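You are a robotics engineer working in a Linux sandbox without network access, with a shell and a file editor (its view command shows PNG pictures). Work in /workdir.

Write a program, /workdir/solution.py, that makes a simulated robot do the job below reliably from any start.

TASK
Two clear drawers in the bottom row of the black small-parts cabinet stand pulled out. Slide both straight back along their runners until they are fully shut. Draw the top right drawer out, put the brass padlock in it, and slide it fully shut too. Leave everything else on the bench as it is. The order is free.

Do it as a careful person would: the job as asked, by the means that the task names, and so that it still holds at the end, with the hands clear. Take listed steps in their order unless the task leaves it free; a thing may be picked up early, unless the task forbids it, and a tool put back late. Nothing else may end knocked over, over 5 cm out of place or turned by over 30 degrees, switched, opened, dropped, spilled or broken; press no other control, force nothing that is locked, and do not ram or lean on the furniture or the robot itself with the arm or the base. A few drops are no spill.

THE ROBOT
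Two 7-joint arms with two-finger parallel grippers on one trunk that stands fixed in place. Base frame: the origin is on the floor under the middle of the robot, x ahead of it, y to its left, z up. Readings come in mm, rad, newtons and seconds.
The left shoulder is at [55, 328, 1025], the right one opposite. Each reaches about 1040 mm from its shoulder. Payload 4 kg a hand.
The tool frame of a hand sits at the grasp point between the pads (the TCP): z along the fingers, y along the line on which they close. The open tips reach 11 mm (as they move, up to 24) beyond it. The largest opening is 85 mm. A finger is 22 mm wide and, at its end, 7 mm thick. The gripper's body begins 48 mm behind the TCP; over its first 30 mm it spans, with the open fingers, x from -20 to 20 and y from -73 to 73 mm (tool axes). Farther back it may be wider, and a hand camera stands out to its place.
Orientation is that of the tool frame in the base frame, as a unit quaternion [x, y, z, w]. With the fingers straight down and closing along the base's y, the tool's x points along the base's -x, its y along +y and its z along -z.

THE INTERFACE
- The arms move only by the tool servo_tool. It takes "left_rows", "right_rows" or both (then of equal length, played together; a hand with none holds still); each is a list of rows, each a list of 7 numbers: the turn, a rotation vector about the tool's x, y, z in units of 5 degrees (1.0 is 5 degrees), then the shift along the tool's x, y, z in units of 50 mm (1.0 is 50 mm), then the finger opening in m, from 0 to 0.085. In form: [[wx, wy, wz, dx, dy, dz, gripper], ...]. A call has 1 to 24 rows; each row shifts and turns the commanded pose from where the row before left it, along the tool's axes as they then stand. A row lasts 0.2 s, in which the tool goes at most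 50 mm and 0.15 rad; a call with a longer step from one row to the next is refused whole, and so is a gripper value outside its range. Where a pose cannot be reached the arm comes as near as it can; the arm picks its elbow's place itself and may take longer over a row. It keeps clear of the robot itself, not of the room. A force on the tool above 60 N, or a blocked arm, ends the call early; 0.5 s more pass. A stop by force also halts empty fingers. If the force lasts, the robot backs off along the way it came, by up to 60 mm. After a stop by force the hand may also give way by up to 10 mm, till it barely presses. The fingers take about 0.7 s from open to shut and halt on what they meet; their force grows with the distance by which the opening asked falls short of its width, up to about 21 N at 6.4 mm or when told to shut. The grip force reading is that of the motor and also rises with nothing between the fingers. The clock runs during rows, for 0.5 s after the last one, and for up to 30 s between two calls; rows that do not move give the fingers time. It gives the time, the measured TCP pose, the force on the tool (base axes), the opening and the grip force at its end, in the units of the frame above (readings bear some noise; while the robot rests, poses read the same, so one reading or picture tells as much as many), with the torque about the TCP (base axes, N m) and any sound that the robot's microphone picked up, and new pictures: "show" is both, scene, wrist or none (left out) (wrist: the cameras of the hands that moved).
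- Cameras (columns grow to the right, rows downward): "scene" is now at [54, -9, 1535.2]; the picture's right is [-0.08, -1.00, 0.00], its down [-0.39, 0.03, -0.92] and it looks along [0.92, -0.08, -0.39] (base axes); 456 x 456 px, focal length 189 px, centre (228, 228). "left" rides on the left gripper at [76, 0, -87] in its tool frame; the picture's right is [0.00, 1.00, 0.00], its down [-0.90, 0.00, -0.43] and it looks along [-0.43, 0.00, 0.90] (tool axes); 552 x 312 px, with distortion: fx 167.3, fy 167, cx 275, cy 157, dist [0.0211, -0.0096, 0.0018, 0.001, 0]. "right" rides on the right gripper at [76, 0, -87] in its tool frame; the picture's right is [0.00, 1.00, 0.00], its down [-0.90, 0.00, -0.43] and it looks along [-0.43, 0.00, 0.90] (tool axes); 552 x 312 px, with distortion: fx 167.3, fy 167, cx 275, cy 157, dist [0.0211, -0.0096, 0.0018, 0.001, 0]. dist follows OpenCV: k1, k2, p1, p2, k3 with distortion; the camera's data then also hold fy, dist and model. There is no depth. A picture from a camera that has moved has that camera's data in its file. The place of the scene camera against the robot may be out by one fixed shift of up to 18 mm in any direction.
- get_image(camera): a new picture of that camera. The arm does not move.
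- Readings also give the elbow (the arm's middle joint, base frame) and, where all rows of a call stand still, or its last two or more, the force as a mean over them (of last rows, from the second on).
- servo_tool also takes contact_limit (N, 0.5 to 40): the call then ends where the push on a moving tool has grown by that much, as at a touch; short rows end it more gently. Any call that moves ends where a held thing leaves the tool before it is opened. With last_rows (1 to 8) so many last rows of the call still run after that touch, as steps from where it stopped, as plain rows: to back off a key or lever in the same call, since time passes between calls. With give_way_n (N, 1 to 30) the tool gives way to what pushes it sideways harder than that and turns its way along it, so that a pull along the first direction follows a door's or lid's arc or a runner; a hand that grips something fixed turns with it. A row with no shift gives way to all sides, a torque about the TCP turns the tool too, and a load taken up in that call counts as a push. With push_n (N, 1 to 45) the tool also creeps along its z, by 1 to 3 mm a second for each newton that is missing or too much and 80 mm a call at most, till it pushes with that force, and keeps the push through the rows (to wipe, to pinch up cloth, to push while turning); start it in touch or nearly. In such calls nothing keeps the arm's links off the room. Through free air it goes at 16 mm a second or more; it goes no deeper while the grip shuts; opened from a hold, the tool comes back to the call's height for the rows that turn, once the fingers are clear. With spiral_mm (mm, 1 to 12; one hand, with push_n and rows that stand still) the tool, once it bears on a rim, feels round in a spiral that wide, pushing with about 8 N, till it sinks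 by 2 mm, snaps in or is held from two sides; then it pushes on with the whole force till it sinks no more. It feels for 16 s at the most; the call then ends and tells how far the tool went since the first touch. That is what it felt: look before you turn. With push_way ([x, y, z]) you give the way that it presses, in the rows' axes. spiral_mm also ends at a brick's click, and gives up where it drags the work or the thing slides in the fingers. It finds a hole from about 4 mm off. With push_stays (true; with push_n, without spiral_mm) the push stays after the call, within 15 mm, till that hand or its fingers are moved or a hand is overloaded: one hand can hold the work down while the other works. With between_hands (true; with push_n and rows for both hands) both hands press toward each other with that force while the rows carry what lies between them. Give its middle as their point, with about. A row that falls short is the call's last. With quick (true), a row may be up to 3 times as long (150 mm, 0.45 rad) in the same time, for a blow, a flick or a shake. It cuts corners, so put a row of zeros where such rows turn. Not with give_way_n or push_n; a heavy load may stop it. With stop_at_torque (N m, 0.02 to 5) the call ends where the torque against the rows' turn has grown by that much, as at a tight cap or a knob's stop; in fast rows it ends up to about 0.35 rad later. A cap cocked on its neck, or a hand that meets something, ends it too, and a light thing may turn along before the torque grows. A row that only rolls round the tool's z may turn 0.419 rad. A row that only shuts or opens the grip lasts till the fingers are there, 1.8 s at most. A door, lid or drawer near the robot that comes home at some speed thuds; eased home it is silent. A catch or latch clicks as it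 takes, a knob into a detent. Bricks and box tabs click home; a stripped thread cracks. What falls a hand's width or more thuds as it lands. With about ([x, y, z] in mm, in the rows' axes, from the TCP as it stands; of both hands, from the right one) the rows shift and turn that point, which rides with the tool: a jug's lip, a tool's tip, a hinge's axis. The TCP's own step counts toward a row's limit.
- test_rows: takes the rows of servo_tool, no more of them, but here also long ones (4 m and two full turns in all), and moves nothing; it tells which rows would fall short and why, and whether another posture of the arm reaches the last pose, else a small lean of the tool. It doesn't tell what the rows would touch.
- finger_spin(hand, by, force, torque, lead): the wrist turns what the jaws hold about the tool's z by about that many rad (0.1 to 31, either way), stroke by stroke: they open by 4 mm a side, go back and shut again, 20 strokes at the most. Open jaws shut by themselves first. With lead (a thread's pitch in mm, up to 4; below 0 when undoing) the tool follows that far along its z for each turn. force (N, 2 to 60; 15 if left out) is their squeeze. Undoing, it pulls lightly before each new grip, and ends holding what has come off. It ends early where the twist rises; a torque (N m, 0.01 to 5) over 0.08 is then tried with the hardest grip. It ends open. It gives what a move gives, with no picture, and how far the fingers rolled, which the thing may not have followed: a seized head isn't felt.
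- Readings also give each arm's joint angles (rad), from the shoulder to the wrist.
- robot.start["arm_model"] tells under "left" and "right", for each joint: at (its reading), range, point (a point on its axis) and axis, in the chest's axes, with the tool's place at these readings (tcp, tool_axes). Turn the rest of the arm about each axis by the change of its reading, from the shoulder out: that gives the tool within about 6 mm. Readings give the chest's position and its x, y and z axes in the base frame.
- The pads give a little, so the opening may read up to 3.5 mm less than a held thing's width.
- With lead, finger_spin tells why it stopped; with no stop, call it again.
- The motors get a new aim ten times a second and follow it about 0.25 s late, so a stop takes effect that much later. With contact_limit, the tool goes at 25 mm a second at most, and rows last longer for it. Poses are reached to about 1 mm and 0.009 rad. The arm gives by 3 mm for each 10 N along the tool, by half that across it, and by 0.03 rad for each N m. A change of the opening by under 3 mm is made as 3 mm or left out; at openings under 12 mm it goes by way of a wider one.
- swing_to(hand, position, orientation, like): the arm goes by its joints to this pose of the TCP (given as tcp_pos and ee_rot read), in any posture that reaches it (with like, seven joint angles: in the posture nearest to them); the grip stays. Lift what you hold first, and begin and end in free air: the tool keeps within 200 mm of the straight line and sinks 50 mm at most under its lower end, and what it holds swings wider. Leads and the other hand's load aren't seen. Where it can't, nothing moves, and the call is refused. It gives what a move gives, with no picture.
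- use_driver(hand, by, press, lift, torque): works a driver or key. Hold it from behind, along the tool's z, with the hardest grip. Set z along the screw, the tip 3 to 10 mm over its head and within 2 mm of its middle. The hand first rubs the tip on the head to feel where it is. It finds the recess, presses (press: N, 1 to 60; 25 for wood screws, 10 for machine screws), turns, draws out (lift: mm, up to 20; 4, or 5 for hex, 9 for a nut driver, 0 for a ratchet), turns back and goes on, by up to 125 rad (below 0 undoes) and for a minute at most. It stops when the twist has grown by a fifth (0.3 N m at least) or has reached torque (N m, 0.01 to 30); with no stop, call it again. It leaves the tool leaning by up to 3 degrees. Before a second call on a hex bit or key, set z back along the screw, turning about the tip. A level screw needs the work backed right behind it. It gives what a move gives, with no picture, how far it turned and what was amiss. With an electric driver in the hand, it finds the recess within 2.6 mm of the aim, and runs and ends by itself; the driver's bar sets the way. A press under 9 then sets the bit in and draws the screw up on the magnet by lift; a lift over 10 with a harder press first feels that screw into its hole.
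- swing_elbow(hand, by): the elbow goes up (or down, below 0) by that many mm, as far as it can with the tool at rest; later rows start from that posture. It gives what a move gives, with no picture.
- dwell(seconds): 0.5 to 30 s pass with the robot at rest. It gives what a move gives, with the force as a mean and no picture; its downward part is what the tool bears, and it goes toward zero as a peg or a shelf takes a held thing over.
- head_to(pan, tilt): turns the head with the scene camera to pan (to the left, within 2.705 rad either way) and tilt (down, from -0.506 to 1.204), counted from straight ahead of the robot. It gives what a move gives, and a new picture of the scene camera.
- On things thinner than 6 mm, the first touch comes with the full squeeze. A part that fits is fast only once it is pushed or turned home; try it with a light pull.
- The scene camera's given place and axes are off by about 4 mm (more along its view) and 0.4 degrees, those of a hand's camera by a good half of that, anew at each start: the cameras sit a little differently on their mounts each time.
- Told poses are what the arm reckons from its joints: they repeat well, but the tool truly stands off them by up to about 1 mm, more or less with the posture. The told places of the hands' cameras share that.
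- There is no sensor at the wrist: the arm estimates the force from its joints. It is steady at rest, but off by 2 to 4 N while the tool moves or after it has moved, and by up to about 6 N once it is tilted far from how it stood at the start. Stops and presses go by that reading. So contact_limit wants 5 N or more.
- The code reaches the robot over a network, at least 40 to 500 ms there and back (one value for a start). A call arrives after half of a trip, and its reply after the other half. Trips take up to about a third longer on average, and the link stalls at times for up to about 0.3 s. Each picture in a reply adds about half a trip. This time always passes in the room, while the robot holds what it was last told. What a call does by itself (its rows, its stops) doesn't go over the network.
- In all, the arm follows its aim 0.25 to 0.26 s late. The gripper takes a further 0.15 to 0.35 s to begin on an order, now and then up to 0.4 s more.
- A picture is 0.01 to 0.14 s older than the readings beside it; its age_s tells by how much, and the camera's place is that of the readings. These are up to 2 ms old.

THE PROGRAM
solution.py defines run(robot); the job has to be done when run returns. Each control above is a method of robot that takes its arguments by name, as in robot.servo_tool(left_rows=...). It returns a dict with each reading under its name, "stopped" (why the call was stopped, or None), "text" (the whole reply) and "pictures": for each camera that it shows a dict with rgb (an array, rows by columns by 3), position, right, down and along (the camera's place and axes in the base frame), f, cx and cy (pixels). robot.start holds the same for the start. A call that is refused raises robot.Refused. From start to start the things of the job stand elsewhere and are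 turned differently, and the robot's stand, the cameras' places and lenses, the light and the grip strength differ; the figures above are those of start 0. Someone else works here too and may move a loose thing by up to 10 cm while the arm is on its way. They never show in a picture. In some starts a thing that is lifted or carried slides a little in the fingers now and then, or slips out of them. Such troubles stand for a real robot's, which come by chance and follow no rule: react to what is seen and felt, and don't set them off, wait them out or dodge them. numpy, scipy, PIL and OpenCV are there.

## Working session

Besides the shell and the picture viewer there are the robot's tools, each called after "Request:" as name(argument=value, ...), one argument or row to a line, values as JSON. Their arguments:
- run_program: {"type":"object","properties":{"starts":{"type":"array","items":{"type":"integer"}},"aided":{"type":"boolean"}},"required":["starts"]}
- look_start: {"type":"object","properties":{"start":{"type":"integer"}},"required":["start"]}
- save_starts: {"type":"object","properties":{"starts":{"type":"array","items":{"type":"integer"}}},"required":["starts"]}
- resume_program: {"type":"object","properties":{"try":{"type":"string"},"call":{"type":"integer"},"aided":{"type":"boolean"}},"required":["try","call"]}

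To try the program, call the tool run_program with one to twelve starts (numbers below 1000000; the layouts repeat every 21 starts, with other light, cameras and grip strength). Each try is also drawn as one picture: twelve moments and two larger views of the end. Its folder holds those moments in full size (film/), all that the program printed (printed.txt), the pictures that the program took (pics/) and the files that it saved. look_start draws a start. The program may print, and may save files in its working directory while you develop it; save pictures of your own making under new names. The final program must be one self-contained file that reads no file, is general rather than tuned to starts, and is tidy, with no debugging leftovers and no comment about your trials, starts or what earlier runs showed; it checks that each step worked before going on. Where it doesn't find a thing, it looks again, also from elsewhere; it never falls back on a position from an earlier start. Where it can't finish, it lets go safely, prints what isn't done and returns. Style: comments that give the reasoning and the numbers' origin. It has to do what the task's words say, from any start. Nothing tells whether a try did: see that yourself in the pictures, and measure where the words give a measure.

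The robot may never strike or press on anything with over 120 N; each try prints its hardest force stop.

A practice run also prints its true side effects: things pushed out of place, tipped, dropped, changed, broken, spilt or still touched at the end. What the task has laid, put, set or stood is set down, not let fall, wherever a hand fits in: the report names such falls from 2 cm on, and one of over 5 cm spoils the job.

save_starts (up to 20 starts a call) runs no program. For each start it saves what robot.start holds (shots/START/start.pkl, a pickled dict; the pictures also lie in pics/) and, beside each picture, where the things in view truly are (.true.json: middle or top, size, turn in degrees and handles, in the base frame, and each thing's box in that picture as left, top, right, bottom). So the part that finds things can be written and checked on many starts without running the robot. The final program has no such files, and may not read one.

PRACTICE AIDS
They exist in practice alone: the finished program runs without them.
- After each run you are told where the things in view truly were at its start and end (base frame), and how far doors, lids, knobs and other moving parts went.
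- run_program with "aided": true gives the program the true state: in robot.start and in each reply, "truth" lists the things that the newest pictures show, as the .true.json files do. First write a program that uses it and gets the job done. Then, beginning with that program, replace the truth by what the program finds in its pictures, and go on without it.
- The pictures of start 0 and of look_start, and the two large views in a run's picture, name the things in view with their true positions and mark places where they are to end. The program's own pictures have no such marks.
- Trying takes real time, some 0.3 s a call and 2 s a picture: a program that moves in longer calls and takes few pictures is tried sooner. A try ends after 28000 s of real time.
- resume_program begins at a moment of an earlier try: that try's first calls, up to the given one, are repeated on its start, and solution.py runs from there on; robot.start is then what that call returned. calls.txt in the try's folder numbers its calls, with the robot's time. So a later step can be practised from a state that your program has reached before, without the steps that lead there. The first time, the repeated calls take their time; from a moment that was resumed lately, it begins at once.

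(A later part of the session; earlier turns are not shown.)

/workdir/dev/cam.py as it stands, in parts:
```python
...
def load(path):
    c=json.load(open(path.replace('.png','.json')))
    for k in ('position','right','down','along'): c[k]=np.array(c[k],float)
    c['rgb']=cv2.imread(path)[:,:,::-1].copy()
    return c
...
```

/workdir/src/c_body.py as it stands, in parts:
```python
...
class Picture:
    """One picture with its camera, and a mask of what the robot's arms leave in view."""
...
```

Request:
run_program(
  starts=[0,3,4,5,7,10,13,15,18,19],
  aided=true,
)

```text
start 0: the program ran to its end; ended at 49 s after 18 calls; force stops 0; side effects: none; picture: runs/008_start0/film.png
truly, at the start (base frame, mm): bottom left fixings cabinet drawer middle [900.0, -101.0, 909.0], slid to 100.0 (shut 0.0, open 125.0); bottom second fixings cabinet drawer middle [832.0, -169.0, 909.0], slid to 100.0 (shut 0.0, open 125.0); top right fixings cabinet drawer middle [765.0, -377.0, 1128.0], slid to 0.0 (shut 0.0, open 125.0); padlock middle [870.0, 272.0, 887.0], turned 134.0 degrees; torch middle [458.0, -62.0, 902.0], turned -130.0 degrees; second right fixings cabinet drawer middle [765.0, -377.0, 1055.0], slid to 0.0 (shut 0.0, open 125.0); third right fixings cabinet drawer middle [765.0, -377.0, 982.0], slid to 0.0 (shut 0.0, open 125.0); safety goggles middle [629.0, -34.0, 917.0], turned -115.0 degrees
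truly, at the end (base frame, mm): bottom left fixings cabinet drawer middle [900.0, -101.0, 909.0], slid to 100.0 (shut 0.0, open 125.0); bottom second fixings cabinet drawer middle [832.0, -169.0, 909.0], slid to 100.0 (shut 0.0, open 125.0); top right fixings cabinet drawer middle [765.0, -377.0, 1128.0], slid to 0.0 (shut 0.0, open 125.0); padlock middle [870.0, 272.0, 887.0], turned 134.0 degrees; top right fixings cabinet drawer inside top [767.0, -378.0, 1111.0], turned -135.0 degrees; mug middle [804.0, 130.0, 927.0], turned -105.0 degrees; pencil middle [817.0, 314.0, 884.0], turned -120.0 degrees; tape measure middle [966.0, 137.0, 913.0], turned -85.0 degrees; safety goggles middle [629.0, -34.0, 917.0], turned -115.0 degrees; seventeen millimetre socket middle [974.0, 412.0, 902.0], turned 15.0 degrees; spare drum bolt middle [885.0, -85.0, 897.0], turned 177.0 degrees; spare drum bolt middle [906.0, -89.0, 897.0], turned -179.0 degrees; thirteen millimetre socket middle [1003.0, 440.0, 902.0], turned -15.0 degrees; spare drum bolt middle [910.0, -111.0, 897.0], turned -174.0 degrees; spring clamp middle [1090.0, 316.0, 892.0], turned -145.0 degrees; spare screw middle [812.0, -147.0, 895.0], turned -153.0 degrees
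truly, parts that move: bottom left fixings cabinet drawer slides from 0 (shut) to 125 (open) mm: 100 at the start, 100 to 100 on the way, 100 at the end; bottom second fixings cabinet drawer slides from 0 (shut) to 125 (open) mm: 100 at the start, 100 to 100 on the way, 100 at the end; top right fixings cabinet drawer slides from 0 (shut) to 125 (open) mm: 0 at the start, 0 to 0 on the way, 0 at the end; second right fixings cabinet drawer slides from 0 (shut) to 125 (open) mm: 0 at the start, 0 to 0 on the way, 0 at the end; third right fixings cabinet drawer slides from 0 (shut) to 125 (open) mm: 0 at the start, 0 to 0 on the way, 0 at the end; second third fixings cabinet drawer slides from 0 (shut) to 125 (open) mm: 0 at the start, 0 to 0 on the way, 0 at the end; top third fixings cabinet drawer slides from 0 (shut) to 125 (open) mm: 0 at the start, 0 to 0 on the way, 0 at the end; third third fixings cabinet drawer slides from 0 (shut) to 125 (open) mm: 0 at the start, 0 to 0 on the way, 0 at the end
home left True
home right True
cab True
top True
top True
top True
near True
near True

start 3: the program ran to its end; ended at 47 s after 18 calls; force stops 0; side effects: none; picture: runs/008_start3/film.png
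truly, at the start (base frame, mm): bottom left fixings cabinet drawer middle [830.0, -101.0, 909.0], slid to 100.0 (shut 0.0, open 125.0); bottom second fixings cabinet drawer middle [761.0, -169.0, 909.0], slid to 100.0 (shut 0.0, open 125.0); top right fixings cabinet drawer middle [695.0, -377.0, 1128.0], slid to 0.0 (shut 0.0, open 125.0); padlock middle [957.0, 319.0, 887.0], turned -151.0 degrees; top right fixings cabinet drawer inside top [696.0, -378.0, 1111.0], turned -135.0 degrees; second right fixings cabinet drawer middle [695.0, -377.0, 1055.0], slid to 0.0 (shut 0.0, open 125.0); torch middle [388.0, -62.0, 902.0], turned -130.0 degrees; third right fixings cabinet drawer middle [695.0, -377.0, 982.0], slid to 0.0 (shut 0.0, open 125.0); top third fixings cabinet drawer middle [763.0, -309.0, 1128.0], slid to 0.0 (shut 0.0, open 125.0); bottom right fixings cabinet drawer middle [695.0, -377.0, 909.0], slid to 0.0 (shut 0.0, open 125.0); second third fixings cabinet drawer middle [763.0, -309.0, 1055.0], slid to 0.0 (shut 0.0, open 125.0); safety goggles middle [559.0, -34.0, 917.0], turned -115.0 degrees; third third fixings cabinet drawer middle [763.0, -309.0, 982.0], slid to 0.0 (shut 0.0, open 125.0); folding rule middle [801.0, -278.0, 1197.0], turned -137.0 degrees; bottom third fixings cabinet drawer middle [763.0, -309.0, 909.0], slid to 0.0 (shut 0.0, open 125.0)
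truly, at the end (base frame, mm): bottom left fixings cabinet drawer middle [830.0, -101.0, 909.0], slid to 100.0 (shut 0.0, open 125.0); bottom second fixings cabinet drawer middle [761.0, -169.0, 909.0], slid to 100.0 (shut 0.0, open 125.0); top right fixings cabinet drawer middle [695.0, -377.0, 1128.0], slid to 0.0 (shut 0.0, open 125.0); padlock middle [957.0, 319.0, 887.0], turned -151.0 degrees; pencil middle [803.0, 258.0, 884.0], turned -120.0 degrees; mug middle [789.0, 75.0, 927.0], turned -105.0 degrees; tape measure middle [951.0, 81.0, 913.0], turned -85.0 degrees; seventeen millimetre socket middle [904.0, 412.0, 902.0], turned 15.0 degrees; thirteen millimetre socket middle [932.0, 440.0, 902.0], turned -15.0 degrees; spring clamp middle [1076.0, 260.0, 892.0], turned -145.0 degrees; eight millimetre socket middle [960.0, 468.0, 902.0], turned -45.0 degrees; oil can middle [1052.0, -19.0, 973.0], turned -105.0 degrees; glue bottle middle [1194.0, 107.0, 967.0], turned -135.0 degrees; second left fixings cabinet drawer middle [900.0, -171.0, 1055.0], slid to 0.0 (shut 0.0, open 125.0); folding rule middle [801.0, -278.0, 1197.0], turned -137.0 degrees; top third fixings cabinet drawer middle [763.0, -309.0, 1128.0], slid to 0.0 (shut 0.0, open 125.0)
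truly, parts that move: bottom left fixings cabinet drawer slides from 0 (shut) to 125 (open) mm: 100 at the start, 100 to 100 on the way, 100 at the end; bottom second fixings cabinet drawer slides from 0 (shut) to 125 (open) mm: 100 at the start, 100 to 100 on the way, 100 at the end; top right fixings cabinet drawer slides from 0 (shut) to 125 (open) mm: 0 at the start, 0 to 0 on the way, 0 at the end; second right fixings cabinet drawer slides from 0 (shut) to 125 (open) mm: 0 at the start, 0 to 0 on the way, 0 at the end; third right fixings cabinet drawer slides from 0 (shut) to 125 (open) mm: 0 at the start, 0 to 0 on the way, 0 at the end; top third fixings cabinet drawer slides from 0 (shut) to 125 (open) mm: 0 at the start, 0 to 0 on the way, 0 at the end; bottom right fixings cabinet drawer slides from 0 (shut) to 125 (open) mm: 0 at the start, 0 to 0 on the way, 0 at the end; second third fixings cabinet drawer slides from 0 (shut) to 125 (open) mm: 0 at the start, 0 to 0 on the way, 0 at the end
home left True
home right True
cab True
top True
top True
top True
near True
near True

start 4: the program ran to its end; ended at 47 s after 18 calls; force stops 0; side effects: none; picture: runs/008_start4/film.png
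truly, at the start (base frame, mm): bottom left fixings cabinet drawer middle [830.0, -30.0, 909.0], slid to 100.0 (shut 0.0, open 125.0); bottom second fixings cabinet drawer middle [761.0, -99.0, 909.0], slid to 100.0 (shut 0.0, open 125.0); top right fixings cabinet drawer middle [695.0, -306.0, 1128.0], slid to 0.0 (shut 0.0, open 125.0); top right fixings cabinet drawer inside top [696.0, -308.0, 1111.0], turned -135.0 degrees; second right fixings cabinet drawer middle [695.0, -306.0, 1055.0], slid to 0.0 (shut 0.0, open 125.0); third right fixings cabinet drawer middle [695.0, -306.0, 982.0], slid to 0.0 (shut 0.0, open 125.0); safety goggles middle [559.0, 36.0, 917.0], turned -115.0 degrees; bottom right fixings cabinet drawer middle [695.0, -306.0, 909.0], slid to 0.0 (shut 0.0, open 125.0); top third fixings cabinet drawer middle [763.0, -238.0, 1128.0], slid to 0.0 (shut 0.0, open 125.0); torch middle [388.0, 8.0, 902.0], turned -130.0 degrees; second third fixings cabinet drawer middle [763.0, -238.0, 1055.0], slid to 0.0 (shut 0.0, open 125.0); mug middle [710.0, 225.0, 927.0], turned -105.0 degrees; third third fixings cabinet drawer middle [763.0, -238.0, 982.0], slid to 0.0 (shut 0.0, open 125.0); pencil middle [723.0, 408.0, 884.0], turned -120.0 degrees
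truly, at the end (base frame, mm): bottom left fixings cabinet drawer middle [830.0, -30.0, 909.0], slid to 100.0 (shut 0.0, open 125.0); bottom second fixings cabinet drawer middle [761.0, -99.0, 909.0], slid to 100.0 (shut 0.0, open 125.0); top right fixings cabinet drawer middle [695.0, -306.0, 1128.0], slid to 0.0 (shut 0.0, open 125.0); padlock middle [941.0, 264.0, 887.0], turned -135.0 degrees; top right fixings cabinet drawer inside top [696.0, -308.0, 1111.0], turned -135.0 degrees; tape measure middle [871.0, 231.0, 913.0], turned -85.0 degrees; mug middle [710.0, 225.0, 927.0], turned -105.0 degrees; spare drum bolt middle [840.0, -40.0, 897.0], turned -174.0 degrees; oil can middle [1052.0, 51.0, 973.0], turned -105.0 degrees; second left fixings cabinet drawer middle [900.0, -101.0, 1055.0], slid to 0.0 (shut 0.0, open 125.0); pencil middle [723.0, 408.0, 884.0], turned -120.0 degrees; third left fixings cabinet drawer middle [900.0, -101.0, 982.0], slid to 0.0 (shut 0.0, open 125.0); top left fixings cabinet drawer middle [900.0, -101.0, 1128.0], slid to 0.0 (shut 0.0, open 125.0); spring clamp middle [996.0, 410.0, 892.0], turned -145.0 degrees; seventeen millimetre socket middle [904.0, 482.0, 902.0], turned 15.0 degrees; second second fixings cabinet drawer middle [832.0, -169.0, 1055.0], slid to 0.0 (shut 0.0, open 125.0)
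truly, parts that move: bottom left fixings cabinet drawer slides from 0 (shut) to 125 (open) mm: 100 at the start, 100 to 100 on the way, 100 at the end; bottom second fixings cabinet drawer slides from 0 (shut) to 125 (open) mm: 100 at the start, 100 to 100 on the way, 100 at the end; top right fixings cabinet drawer slides from 0 (shut) to 125 (open) mm: 0 at the start, 0 to 0 on the way, 0 at the end; second right fixings cabinet drawer slides from 0 (shut) to 125 (open) mm: 0 at the start, 0 to 0 on the way, 0 at the end; third right fixings cabinet drawer slides from 0 (shut) to 125 (open) mm: 0 at the start, 0 to 0 on the way, 0 at the end; bottom right fixings cabinet drawer slides from 0 (shut) to 125 (open) mm: 0 at the start, 0 to 0 on the way, 0 at the end; top third fixings cabinet drawer slides from 0 (shut) to 125 (open) mm: 0 at the start, 0 to 0 on the way, 0 at the end; second third fixings cabinet drawer slides from 0 (shut) to 125 (open) mm: 0 at the start, 0 to 0 on the way, 0 at the end
home left True
home right True
cab True
top True
top True
top True
near True
near True

start 5: the program ran to its end; ended at 50 s after 18 calls; force stops 0; side effects: none; picture: runs/008_start5/film.png
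truly, at the start (base frame, mm): bottom left fixings cabinet drawer middle [908.0, -135.0, 909.0], slid to 100.0 (shut 0.0, open 125.0); bottom second fixings cabinet drawer middle [908.0, -232.0, 909.0], slid to 100.0 (shut 0.0, open 125.0); top right fixings cabinet drawer middle [1008.0, -426.0, 1128.0], slid to 0.0 (shut 0.0, open 125.0); padlock middle [638.0, 92.0, 887.0], turned 90.0 degrees; top right fixings cabinet drawer inside top [1010.0, -426.0, 1111.0], turned -90.0 degrees; torch middle [568.0, -420.0, 902.0], turned -85.0 degrees; thirteen millimetre socket middle [598.0, 320.0, 902.0], turned 30.0 degrees; eight millimetre socket middle [598.0, 360.0, 902.0], turned 0.0 degrees; seventeen millimetre socket middle [598.0, 280.0, 902.0], turned 60.0 degrees; safety goggles middle [669.0, -279.0, 917.0], turned -70.0 degrees; pencil middle [535.0, 100.0, 884.0], turned -75.0 degrees; spring clamp middle [726.0, 295.0, 892.0], turned -100.0 degrees; wooden mallet middle [695.0, 620.0, 910.0], turned -88.0 degrees
truly, at the end (base frame, mm): bottom left fixings cabinet drawer middle [908.0, -135.0, 909.0], slid to 100.0 (shut 0.0, open 125.0); bottom second fixings cabinet drawer middle [908.0, -232.0, 909.0], slid to 100.0 (shut 0.0, open 125.0); top right fixings cabinet drawer middle [1008.0, -426.0, 1128.0], slid to 0.0 (shut 0.0, open 125.0); padlock middle [638.0, 92.0, 887.0], turned 90.0 degrees; top right fixings cabinet drawer inside top [1010.0, -426.0, 1111.0], turned -90.0 degrees; pencil middle [535.0, 100.0, 884.0], turned -75.0 degrees; mug middle [655.0, -40.0, 927.0], turned -60.0 degrees; seventeen millimetre socket middle [598.0, 280.0, 902.0], turned 60.0 degrees; tape measure middle [765.0, 80.0, 913.0], turned -40.0 degrees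; thirteen millimetre socket middle [598.0, 320.0, 902.0], turned 30.0 degrees; eight millimetre socket middle [598.0, 360.0, 902.0], turned 0.0 degrees; spring clamp middle [726.0, 295.0, 892.0], turned -100.0 degrees; safety goggles middle [669.0, -279.0, 917.0], turned -70.0 degrees; right side bench drawer middle [708.0, -122.0, 741.0], slid to 0.0 (shut 0.0, open 385.0); spare drum bolt middle [886.0, -134.0, 897.0], turned -138.0 degrees
truly, parts that move: bottom left fixings cabinet drawer slides from 0 (shut) to 125 (open) mm: 100 at the start, 100 to 100 on the way, 100 at the end; bottom second fixings cabinet drawer slides from 0 (shut) to 125 (open) mm: 100 at the start, 100 to 100 on the way, 100 at the end; top right fixings cabinet drawer slides from 0 (shut) to 125 (open) mm: 0 at the start, 0 to 0 on the way, 0 at the end; second third fixings cabinet drawer slides from 0 (shut) to 125 (open) mm: 0 at the start, 0 to 0 on the way, 0 at the end; second second fixings cabinet drawer slides from 0 (shut) to 125 (open) mm: 0 at the start, 0 to 0 on the way, 0 at the end; top third fixings cabinet drawer slides from 0 (shut) to 125 (open) mm: 0 at the start, 0 to 0 on the way, 0 at the end; top second fixings cabinet drawer slides from 0 (shut) to 125 (open) mm: 0 at the start, 0 to 0 on the way, 0 at the end; third third fixings cabinet drawer slides from 0 (shut) to 125 (open) mm: 0 at the start, 0 to 0 on the way, 0 at the end
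home left True
home right True
cab True
top True
top True
top True
near True
near True

start 7: the program ran to its end; ended at 45 s after 18 calls; force stops 0; side effects: none; picture: runs/008_start7/film.png
truly, at the start (base frame, mm): bottom left fixings cabinet drawer middle [908.0, 165.0, 909.0], slid to 100.0 (shut 0.0, open 125.0); bottom second fixings cabinet drawer middle [908.0, 68.0, 909.0], slid to 100.0 (shut 0.0, open 125.0); top right fixings cabinet drawer middle [1008.0, -126.0, 1128.0], slid to 0.0 (shut 0.0, open 125.0); padlock middle [599.0, 463.0, 887.0], turned -147.0 degrees; pencil middle [499.0, 400.0, 884.0], turned -75.0 degrees; mug middle [619.0, 260.0, 927.0], turned -60.0 degrees; torch middle [568.0, -120.0, 902.0], turned -85.0 degrees; seventeen millimetre socket middle [598.0, 580.0, 902.0], turned 60.0 degrees; tape measure middle [729.0, 380.0, 913.0], turned -40.0 degrees; thirteen millimetre socket middle [598.0, 620.0, 902.0], turned 30.0 degrees
truly, at the end (base frame, mm): bottom left fixings cabinet drawer middle [908.0, 165.0, 909.0], slid to 100.0 (shut 0.0, open 125.0); bottom second fixings cabinet drawer middle [908.0, 68.0, 909.0], slid to 100.0 (shut 0.0, open 125.0); top right fixings cabinet drawer middle [1008.0, -126.0, 1128.0], slid to 0.0 (shut 0.0, open 125.0); padlock middle [599.0, 463.0, 887.0], turned -147.0 degrees; top right fixings cabinet drawer inside top [1010.0, -126.0, 1111.0], turned -90.0 degrees; pencil middle [499.0, 400.0, 884.0], turned -75.0 degrees; mug middle [619.0, 260.0, 927.0], turned -60.0 degrees; tape measure middle [729.0, 380.0, 913.0], turned -40.0 degrees; seventeen millimetre socket middle [598.0, 580.0, 902.0], turned 60.0 degrees; thirteen millimetre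 socket middle [598.0, 620.0, 902.0], turned 30.0 degrees; spring clamp middle [690.0, 595.0, 892.0], turned -100.0 degrees; eight millimetre socket middle [598.0, 660.0, 902.0], turned 0.0 degrees; safety goggles middle [669.0, 21.0, 917.0], turned -70.0 degrees; right side bench drawer middle [708.0, 178.0, 741.0], slid to 0.0 (shut 0.0, open 385.0); spare drum bolt middle [886.0, 166.0, 897.0], turned -138.0 degrees; spare drum bolt middle [904.0, 178.0, 897.0], turned -134.0 degrees
truly, parts that move: bottom left fixings cabinet drawer slides from 0 (shut) to 125 (open) mm: 100 at the start, 100 to 100 on the way, 100 at the end; bottom second fixings cabinet drawer slides from 0 (shut) to 125 (open) mm: 100 at the start, 100 to 100 on the way, 100 at the end; top right fixings cabinet drawer slides from 0 (shut) to 125 (open) mm: 0 at the start, 0 to 0 on the way, 0 at the end; second third fixings cabinet drawer slides from 0 (shut) to 125 (open) mm: 0 at the start, 0 to 0 on the way, 0 at the end; top third fixings cabinet drawer slides from 0 (shut) to 125 (open) mm: 0 at the start, 0 to 0 on the way, 0 at the end; second second fixings cabinet drawer slides from 0 (shut) to 125 (open) mm: 0 at the start, 0 to 0 on the way, 0 at the end; top second fixings cabinet drawer slides from 0 (shut) to 125 (open) mm: 0 at the start, 0 to 0 on the way, 0 at the end; third third fixings cabinet drawer slides from 0 (shut) to 125 (open) mm: 0 at the start, 0 to 0 on the way, 0 at the end
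home left True
home right True
cab True
top True
top True
top True
near True
near True

start 10: the program ran to its end; ended at 48 s after 18 calls; force stops 0; side effects: none; picture: runs/008_start10/film.png
truly, at the start (base frame, mm): bottom left fixings cabinet drawer middle [971.0, -101.0, 909.0], slid to 100.0 (shut 0.0, open 125.0); bottom second fixings cabinet drawer middle [903.0, -169.0, 909.0], slid to 100.0 (shut 0.0, open 125.0); top right fixings cabinet drawer middle [836.0, -377.0, 1128.0], slid to 0.0 (shut 0.0, open 125.0); padlock middle [944.0, 279.0, 887.0], turned 178.0 degrees; top right fixings cabinet drawer inside top [837.0, -378.0, 1111.0], turned -135.0 degrees; torch middle [529.0, -62.0, 902.0], turned -130.0 degrees
truly, at the end (base frame, mm): bottom left fixings cabinet drawer middle [971.0, -101.0, 909.0], slid to 100.0 (shut 0.0, open 125.0); bottom second fixings cabinet drawer middle [903.0, -169.0, 909.0], slid to 100.0 (shut 0.0, open 125.0); top right fixings cabinet drawer middle [836.0, -377.0, 1128.0], slid to 0.0 (shut 0.0, open 125.0); padlock middle [944.0, 279.0, 887.0], turned 178.0 degrees; top right fixings cabinet drawer inside top [837.0, -378.0, 1111.0], turned -135.0 degrees; mug middle [864.0, 140.0, 927.0], turned -105.0 degrees; pencil middle [878.0, 324.0, 884.0], turned -120.0 degrees; tape measure middle [1026.0, 147.0, 913.0], turned -85.0 degrees; safety goggles middle [700.0, -34.0, 917.0], turned -115.0 degrees; seventeen millimetre socket middle [1045.0, 412.0, 902.0], turned 15.0 degrees; spare drum bolt middle [956.0, -85.0, 897.0], turned 177.0 degrees; spare drum bolt middle [977.0, -89.0, 897.0], turned -179.0 degrees; thirteen millimetre socket middle [1073.0, 440.0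, 902.0], turned -15.0 degrees; spring clamp middle [1151.0, 326.0, 892.0], turned -145.0 degrees; spare drum bolt middle [981.0, -111.0, 897.0], turned -174.0 degrees; eight millimetre socket middle [1102.0, 468.0, 902.0], turned -45.0 degrees
truly, parts that move: bottom left fixings cabinet drawer slides from 0 (shut) to 125 (open) mm: 100 at the start, 100 to 100 on the way, 100 at the end; bottom second fixings cabinet drawer slides from 0 (shut) to 125 (open) mm: 100 at the start, 100 to 100 on the way, 100 at the end; top right fixings cabinet drawer slides from 0 (shut) to 125 (open) mm: 0 at the start, 0 to 0 on the way, 0 at the end; second third fixings cabinet drawer slides from 0 (shut) to 125 (open) mm: 0 at the start, 0 to 0 on the way, 0 at the end; top third fixings cabinet drawer slides from 0 (shut) to 125 (open) mm: 0 at the start, 0 to 0 on the way, 0 at the end; second right fixings cabinet drawer slides from 0 (shut) to 125 (open) mm: 0 at the start, 0 to 0 on the way, 0 at the end; third third fixings cabinet drawer slides from 0 (shut) to 125 (open) mm: 0 at the start, 0 to 0 on the way, 0 at the end; second second fixings cabinet drawer slides from 0 (shut) to 125 (open) mm: 0 at the start, 0 to 0 on the way, 0 at the end
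home left True
home right True
cab True
top True
top True
top True
near True
near True

start 13: the program ran to its end; ended at 34 s after 17 calls; force stops 0; side effects: none; picture: runs/008_start13/film.png
truly, at the start (base frame, mm): bottom left fixings cabinet drawer middle [658.0, 516.0, 909.0], slid to 100.0 (shut 0.0, open 125.0); bottom second fixings cabinet drawer middle [658.0, 419.0, 909.0], slid to 100.0 (shut 0.0, open 125.0); top right fixings cabinet drawer middle [758.0, 225.0, 1128.0], slid to 0.0 (shut 0.0, open 125.0); padlock middle [591.0, 833.0, 887.0], turned -179.0 degrees; top right fixings cabinet drawer inside top [760.0, 225.0, 1111.0], turned -90.0 degrees; pencil middle [292.0, 750.0, 884.0], turned -75.0 degrees; mug middle [412.0, 610.0, 927.0], turned -60.0 degrees; seventeen millimetre socket middle [348.0, 930.0, 902.0], turned 60.0 degrees; tape measure middle [522.0, 730.0, 913.0], turned -40.0 degrees; safety goggles middle [419.0, 371.0, 917.0], turned -70.0 degrees; thirteen millimetre socket middle [348.0, 970.0, 902.0], turned 30.0 degrees
truly, at the end (base frame, mm): bottom left fixings cabinet drawer middle [658.0, 516.0, 909.0], slid to 100.0 (shut 0.0, open 125.0); bottom second fixings cabinet drawer middle [658.0, 419.0, 909.0], slid to 100.0 (shut 0.0, open 125.0); top right fixings cabinet drawer middle [758.0, 225.0, 1128.0], slid to 0.0 (shut 0.0, open 125.0); padlock middle [591.0, 833.0, 887.0], turned -179.0 degrees; tape measure middle [522.0, 730.0, 913.0], turned -40.0 degrees; mug middle [412.0, 610.0, 927.0], turned -60.0 degrees; oil can middle [758.0, 730.0, 973.0], turned -60.0 degrees; second left fixings cabinet drawer middle [758.0, 516.0, 1055.0], slid to 0.0 (shut 0.0,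 open 125.0); third left fixings cabinet drawer middle [758.0, 516.0, 982.0], slid to 0.0 (shut 0.0, open 125.0); top left fixings cabinet drawer middle [758.0, 516.0, 1128.0], slid to 0.0 (shut 0.0, open 125.0); spring clamp middle [483.0, 945.0, 892.0], turned -100.0 degrees; glue bottle middle [768.0, 920.0, 967.0], turned -90.0 degrees; pencil middle [292.0, 750.0, 884.0], turned -75.0 degrees; second second fixings cabinet drawer middle [758.0, 419.0, 1055.0], slid to 0.0 (shut 0.0, open 125.0); third second fixings cabinet drawer middle [758.0, 419.0, 982.0], slid to 0.0 (shut 0.0, open 125.0); top second fixings cabinet drawer middle [758.0, 419.0, 1128.0], slid to 0.0 (shut 0.0, open 125.0)
truly, parts that move: bottom left fixings cabinet drawer slides from 0 (shut) to 125 (open) mm: 100 at the start, 100 to 100 on the way, 100 at the end; bottom second fixings cabinet drawer slides from 0 (shut) to 125 (open) mm: 100 at the start, 100 to 100 on the way, 100 at the end; top right fixings cabinet drawer slides from 0 (shut) to 125 (open) mm: 0 at the start, 0 to 0 on the way, 0 at the end; top third fixings cabinet drawer slides from 0 (shut) to 125 (open) mm: 0 at the start, 0 to 0 on the way, 0 at the end; top second fixings cabinet drawer slides from 0 (shut) to 125 (open) mm: 0 at the start, 0 to 0 on the way, 0 at the end; second third fixings cabinet drawer slides from 0 (shut) to 125 (open) mm: 0 at the start, 0 to 0 on the way, 0 at the end; second second fixings cabinet drawer slides from 0 (shut) to 125 (open) mm: 0 at the start, 0 to 0 on the way, 0 at the end; third third fixings cabinet drawer slides from 0 (shut) to 125 (open) mm: 0 at the start, 0 to 0 on the way, 0 at the end
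home left True
home right True
cab True
top True
top True
top True
near True
near True

start 15: the program ran to its end; ended at 48 s after 18 calls; force stops 0; side effects: none; picture: runs/008_start15/film.png
truly, at the start (base frame, mm): bottom left fixings cabinet drawer middle [900.0, -101.0, 909.0], slid to 100.0 (shut 0.0, open 125.0); bottom second fixings cabinet drawer middle [832.0, -169.0, 909.0], slid to 100.0 (shut 0.0, open 125.0); top right fixings cabinet drawer middle [765.0, -377.0, 1128.0], slid to 0.0 (shut 0.0, open 125.0); padlock middle [1025.0, 311.0, 887.0], turned -157.0 degrees; top right fixings cabinet drawer inside top [767.0, -378.0, 1111.0], turned -135.0 degrees; torch middle [458.0, -62.0, 902.0], turned -130.0 degrees; second right fixings cabinet drawer middle [765.0, -377.0, 1055.0], slid to 0.0 (shut 0.0, open 125.0); third right fixings cabinet drawer middle [765.0, -377.0, 982.0], slid to 0.0 (shut 0.0, open 125.0); safety goggles middle [629.0, -34.0, 917.0], turned -115.0 degrees
truly, at the end (base frame, mm): bottom left fixings cabinet drawer middle [900.0, -101.0, 909.0], slid to 100.0 (shut 0.0, open 125.0); bottom second fixings cabinet drawer middle [832.0, -169.0, 909.0], slid to 100.0 (shut 0.0, open 125.0); top right fixings cabinet drawer middle [765.0, -377.0, 1128.0], slid to 0.0 (shut 0.0, open 125.0); padlock middle [1025.0, 311.0, 887.0], turned -157.0 degrees; top right fixings cabinet drawer inside top [767.0, -378.0, 1111.0], turned -135.0 degrees; pencil middle [813.0, 250.0, 884.0], turned -120.0 degrees; tape measure middle [961.0, 74.0, 913.0], turned -85.0 degrees; mug middle [799.0, 67.0, 927.0], turned -105.0 degrees; spring clamp middle [1086.0, 253.0, 892.0], turned -145.0 degrees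; seventeen millimetre socket middle [974.0, 412.0, 902.0], turned 15.0 degrees; thirteen millimetre socket middle [1003.0, 440.0, 902.0], turned -15.0 degrees; eight millimetre socket middle [1031.0, 468.0, 902.0], turned -45.0 degrees; oil can middle [1123.0, -19.0, 973.0], turned -105.0 degrees; safety goggles middle [629.0, -34.0, 917.0], turned -115.0 degrees; third left fixings cabinet drawer middle [971.0, -171.0, 982.0], slid to 0.0 (shut 0.0, open 125.0); glue bottle middle [1264.0, 107.0, 967.0], turned -135.0 degrees
truly, parts that move: bottom left fixings cabinet drawer slides from 0 (shut) to 125 (open) mm: 100 at the start, 100 to 100 on the way, 100 at the end; bottom second fixings cabinet drawer slides from 0 (shut) to 125 (open) mm: 100 at the start, 100 to 100 on the way, 100 at the end; top right fixings cabinet drawer slides from 0 (shut) to 125 (open) mm: 0 at the start, 0 to 0 on the way, 0 at the end; second right fixings cabinet drawer slides from 0 (shut) to 125 (open) mm: 0 at the start, 0 to 0 on the way, 0 at the end; third right fixings cabinet drawer slides from 0 (shut) to 125 (open) mm: 0 at the start, 0 to 0 on the way, 0 at the end; second third fixings cabinet drawer slides from 0 (shut) to 125 (open) mm: 0 at the start, 0 to 0 on the way, 0 at the end; top third fixings cabinet drawer slides from 0 (shut) to 125 (open) mm: 0 at the start, 0 to 0 on the way, 0 at the end; third third fixings cabinet drawer slides from 0 (shut) to 125 (open) mm: 0 at the start, 0 to 0 on the way, 0 at the end
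home left True
home right True
cab True
top True
top True
top True
near True
near True

start 18: the program ran to its end; ended at 46 s after 18 calls; force stops 0; side effects: none; picture: runs/008_start18/film.png
truly, at the start (base frame, mm): bottom left fixings cabinet drawer middle [908.0, -35.0, 909.0], slid to 100.0 (shut 0.0, open 125.0); bottom second fixings cabinet drawer middle [908.0, -132.0, 909.0], slid to 100.0 (shut 0.0, open 125.0); top right fixings cabinet drawer middle [1008.0, -326.0, 1128.0], slid to 0.0 (shut 0.0, open 125.0); padlock middle [789.0, 288.0, 887.0], turned -71.0 degrees; torch middle [568.0, -320.0, 902.0], turned -85.0 degrees; pencil middle [498.0, 200.0, 884.0], turned -75.0 degrees; seventeen millimetre socket middle [598.0, 380.0, 902.0], turned 60.0 degrees; thirteen millimetre socket middle [598.0, 420.0, 902.0], turned 30.0 degrees; eight millimetre socket middle [598.0, 460.0, 902.0], turned 0.0 degrees; safety goggles middle [669.0, -179.0, 917.0], turned -70.0 degrees; spring clamp middle [689.0, 395.0, 892.0], turned -100.0 degrees; mug middle [618.0, 60.0, 927.0], turned -60.0 degrees; tape measure middle [728.0, 180.0, 913.0], turned -40.0 degrees
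truly, at the end (base frame, mm): bottom left fixings cabinet drawer middle [908.0, -35.0, 909.0], slid to 100.0 (shut 0.0, open 125.0); bottom second fixings cabinet drawer middle [908.0, -132.0, 909.0], slid to 100.0 (shut 0.0, open 125.0); top right fixings cabinet drawer middle [1008.0, -326.0, 1128.0], slid to 0.0 (shut 0.0, open 125.0); padlock middle [789.0, 288.0, 887.0], turned -71.0 degrees; top right fixings cabinet drawer inside top [1010.0, -326.0, 1111.0], turned -90.0 degrees; tape measure middle [728.0, 180.0, 913.0], turned -40.0 degrees; mug middle [618.0, 60.0, 927.0], turned -60.0 degrees; seventeen millimetre socket middle [598.0, 380.0, 902.0], turned 60.0 degrees; spring clamp middle [689.0, 395.0, 892.0], turned -100.0 degrees; pencil middle [498.0, 200.0, 884.0], turned -75.0 degrees; thirteen millimetre socket middle [598.0, 420.0, 902.0], turned 30.0 degrees; eight millimetre socket middle [598.0, 460.0, 902.0], turned 0.0 degrees; spare drum bolt middle [886.0, -34.0, 897.0], turned -138.0 degrees; spare drum bolt middle [904.0, -22.0, 897.0], turned -134.0 degrees; oil can middle [1008.0, 180.0, 973.0], turned -60.0 degrees; spare drum bolt middle [922.0, -35.0, 897.0], turned -129.0 degrees
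truly, parts that move: bottom left fixings cabinet drawer slides from 0 (shut) to 125 (open) mm: 100 at the start, 100 to 100 on the way, 100 at the end; bottom second fixings cabinet drawer slides from 0 (shut) to 125 (open) mm: 100 at the start, 100 to 100 on the way, 100 at the end; top right fixings cabinet drawer slides from 0 (shut) to 125 (open) mm: 0 at the start, 0 to 0 on the way, 0 at the end; second third fixings cabinet drawer slides from 0 (shut) to 125 (open) mm: 0 at the start, 0 to 0 on the way, 0 at the end; top third fixings cabinet drawer slides from 0 (shut) to 125 (open) mm: 0 at the start, 0 to 0 on the way, 0 at the end; second second fixings cabinet drawer slides from 0 (shut) to 125 (open) mm: 0 at the start, 0 to 0 on the way, 0 at the end; top second fixings cabinet drawer slides from 0 (shut) to 125 (open) mm: 0 at the start, 0 to 0 on the way, 0 at the end; third third fixings cabinet drawer slides from 0 (shut) to 125 (open) mm: 0 at the start, 0 to 0 on the way, 0 at the end
home left True
home right True
cab True
top True
top True
top True
near True
near True

start 19: the program ran to its end; ended at 44 s after 18 calls; force stops 0; side effects: none; picture: runs/008_start19/film.png
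truly, at the start (base frame, mm): bottom left fixings cabinet drawer middle [900.0, -30.0, 909.0], slid to 100.0 (shut 0.0, open 125.0); bottom second fixings cabinet drawer middle [832.0, -99.0, 909.0], slid to 100.0 (shut 0.0, open 125.0); top right fixings cabinet drawer middle [765.0, -306.0, 1128.0], slid to 0.0 (shut 0.0, open 125.0); padlock middle [971.0, 322.0, 887.0], turned 143.0 degrees; second right fixings cabinet drawer middle [765.0, -306.0, 1055.0], slid to 0.0 (shut 0.0, open 125.0); torch middle [458.0, 8.0, 902.0], turned -130.0 degrees; third right fixings cabinet drawer middle [765.0, -306.0, 982.0], slid to 0.0 (shut 0.0, open 125.0); safety goggles middle [629.0, 36.0, 917.0], turned -115.0 degrees
truly, at the end (base frame, mm): bottom left fixings cabinet drawer middle [900.0, -30.0, 909.0], slid to 100.0 (shut 0.0, open 125.0); bottom second fixings cabinet drawer middle [832.0, -99.0, 909.0], slid to 100.0 (shut 0.0, open 125.0); top right fixings cabinet drawer middle [765.0, -306.0, 1128.0], slid to 0.0 (shut 0.0, open 125.0); padlock middle [971.0, 322.0, 887.0], turned 143.0 degrees; top right fixings cabinet drawer inside top [767.0, -308.0, 1111.0], turned -135.0 degrees; mug middle [784.0, 220.0, 927.0], turned -105.0 degrees; tape measure middle [946.0, 228.0, 913.0], turned -85.0 degrees; pencil middle [798.0, 404.0, 884.0], turned -120.0 degrees; seventeen millimetre socket middle [974.0, 482.0, 902.0], turned 15.0 degrees; spring clamp middle [1071.0, 407.0, 892.0], turned -145.0 degrees; safety goggles middle [629.0, 36.0, 917.0], turned -115.0 degrees; oil can middle [1123.0, 51.0, 973.0], turned -105.0 degrees; third left fixings cabinet drawer middle [971.0, -101.0, 982.0], slid to 0.0 (shut 0.0, open 125.0); second left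 fixings cabinet drawer middle [971.0, -101.0, 1055.0], slid to 0.0 (shut 0.0, open 125.0); thirteen millimetre socket middle [1003.0, 511.0, 902.0], turned -15.0 degrees; top left fixings cabinet drawer middle [971.0, -101.0, 1128.0], slid to 0.0 (shut 0.0, open 125.0)
truly, parts that move: bottom left fixings cabinet drawer slides from 0 (shut) to 125 (open) mm: 100 at the start, 100 to 100 on the way, 100 at the end; bottom second fixings cabinet drawer slides from 0 (shut) to 125 (open) mm: 100 at the start, 100 to 100 on the way, 100 at the end; top right fixings cabinet drawer slides from 0 (shut) to 125 (open) mm: 0 at the start, 0 to 0 on the way, 0 at the end; second right fixings cabinet drawer slides from 0 (shut) to 125 (open) mm: 0 at the start, 0 to 0 on the way, 0 at the end; third right fixings cabinet drawer slides from 0 (shut) to 125 (open) mm: 0 at the start, 0 to 0 on the way, 0 at the end; second third fixings cabinet drawer slides from 0 (shut) to 125 (open) mm: 0 at the start, 0 to 0 on the way, 0 at the end; top third fixings cabinet drawer slides from 0 (shut) to 125 (open) mm: 0 at the start, 0 to 0 on the way, 0 at the end; third third fixings cabinet drawer slides from 0 (shut) to 125 (open) mm: 0 at the start, 0 to 0 on the way, 0 at the end
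home left True
home right True
cab True
top True
top True
top True
near True
near True
```

```bash
cd /workdir; cat > dev/lib.py <<'E'
import glob,pickle,time,sys
SRC=''.join(open(f).read() for f in sorted(glob.glob('/workdir/src/*.py')))
exec(compile(SRC,'SRC','exec'))
np.set_printoptions(precision=1,suppress=True,linewidth=170)
def collected():
    out={}
    for f in sorted(glob.glob('/workdir/runs/*/collect.pkl')):
        out[int(f.split('start')[1].split('/')[0])]=pickle.load(open(f,'rb'))
    return dict(sorted(out.items()))
def pics(c,*tags): return [Picture(f['data'],f['spheres']) for f in c['log'] if not tags or f['tag'] in tags]
def grid(ims,cols,path='view/m.png',scale=1):
    ims=[np.clip(i,0,255).astype(np.uint8) for i in ims]; ims=[np.dstack([i]*3) if i.ndim==2 else i for i in ims]
    h=max(i.shape[0] for i in ims);w=max(i.shape[1] for i in ims)
    W=np.zeros((h*((len(ims)+cols-1)//cols),w*cols,3),np.uint8)
    for k,i in enumerate(ims): W[k//cols*h:k//cols*h+i.shape[0],k%cols*w:k%cols*w+i.shape[1]]=i
    if scale!=1: W=cv2.resize(W,None,fx=scale,fy=scale,interpolation=cv2.INTER_CUBIC if scale>1 else cv2.INTER_AREA)
    cv2.imwrite('/workdir/'+path,W[:,:,::-1])
E
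python3 - <<'E'
exec(open('/workdir/dev/lib.py').read())
C=collected(); ims=[]
for s in (0,4,13,15):
    P=pics(C[s])
    for k in (1,3,5):
        p=P[k]; im=p.rgb.copy(); e=p.clear^ndimage.binary_erosion(p.clear,border_value=1); im[e]=(0,255,0); ims.append(im)
grid(ims,3)
E
```

```text
(no output)
```

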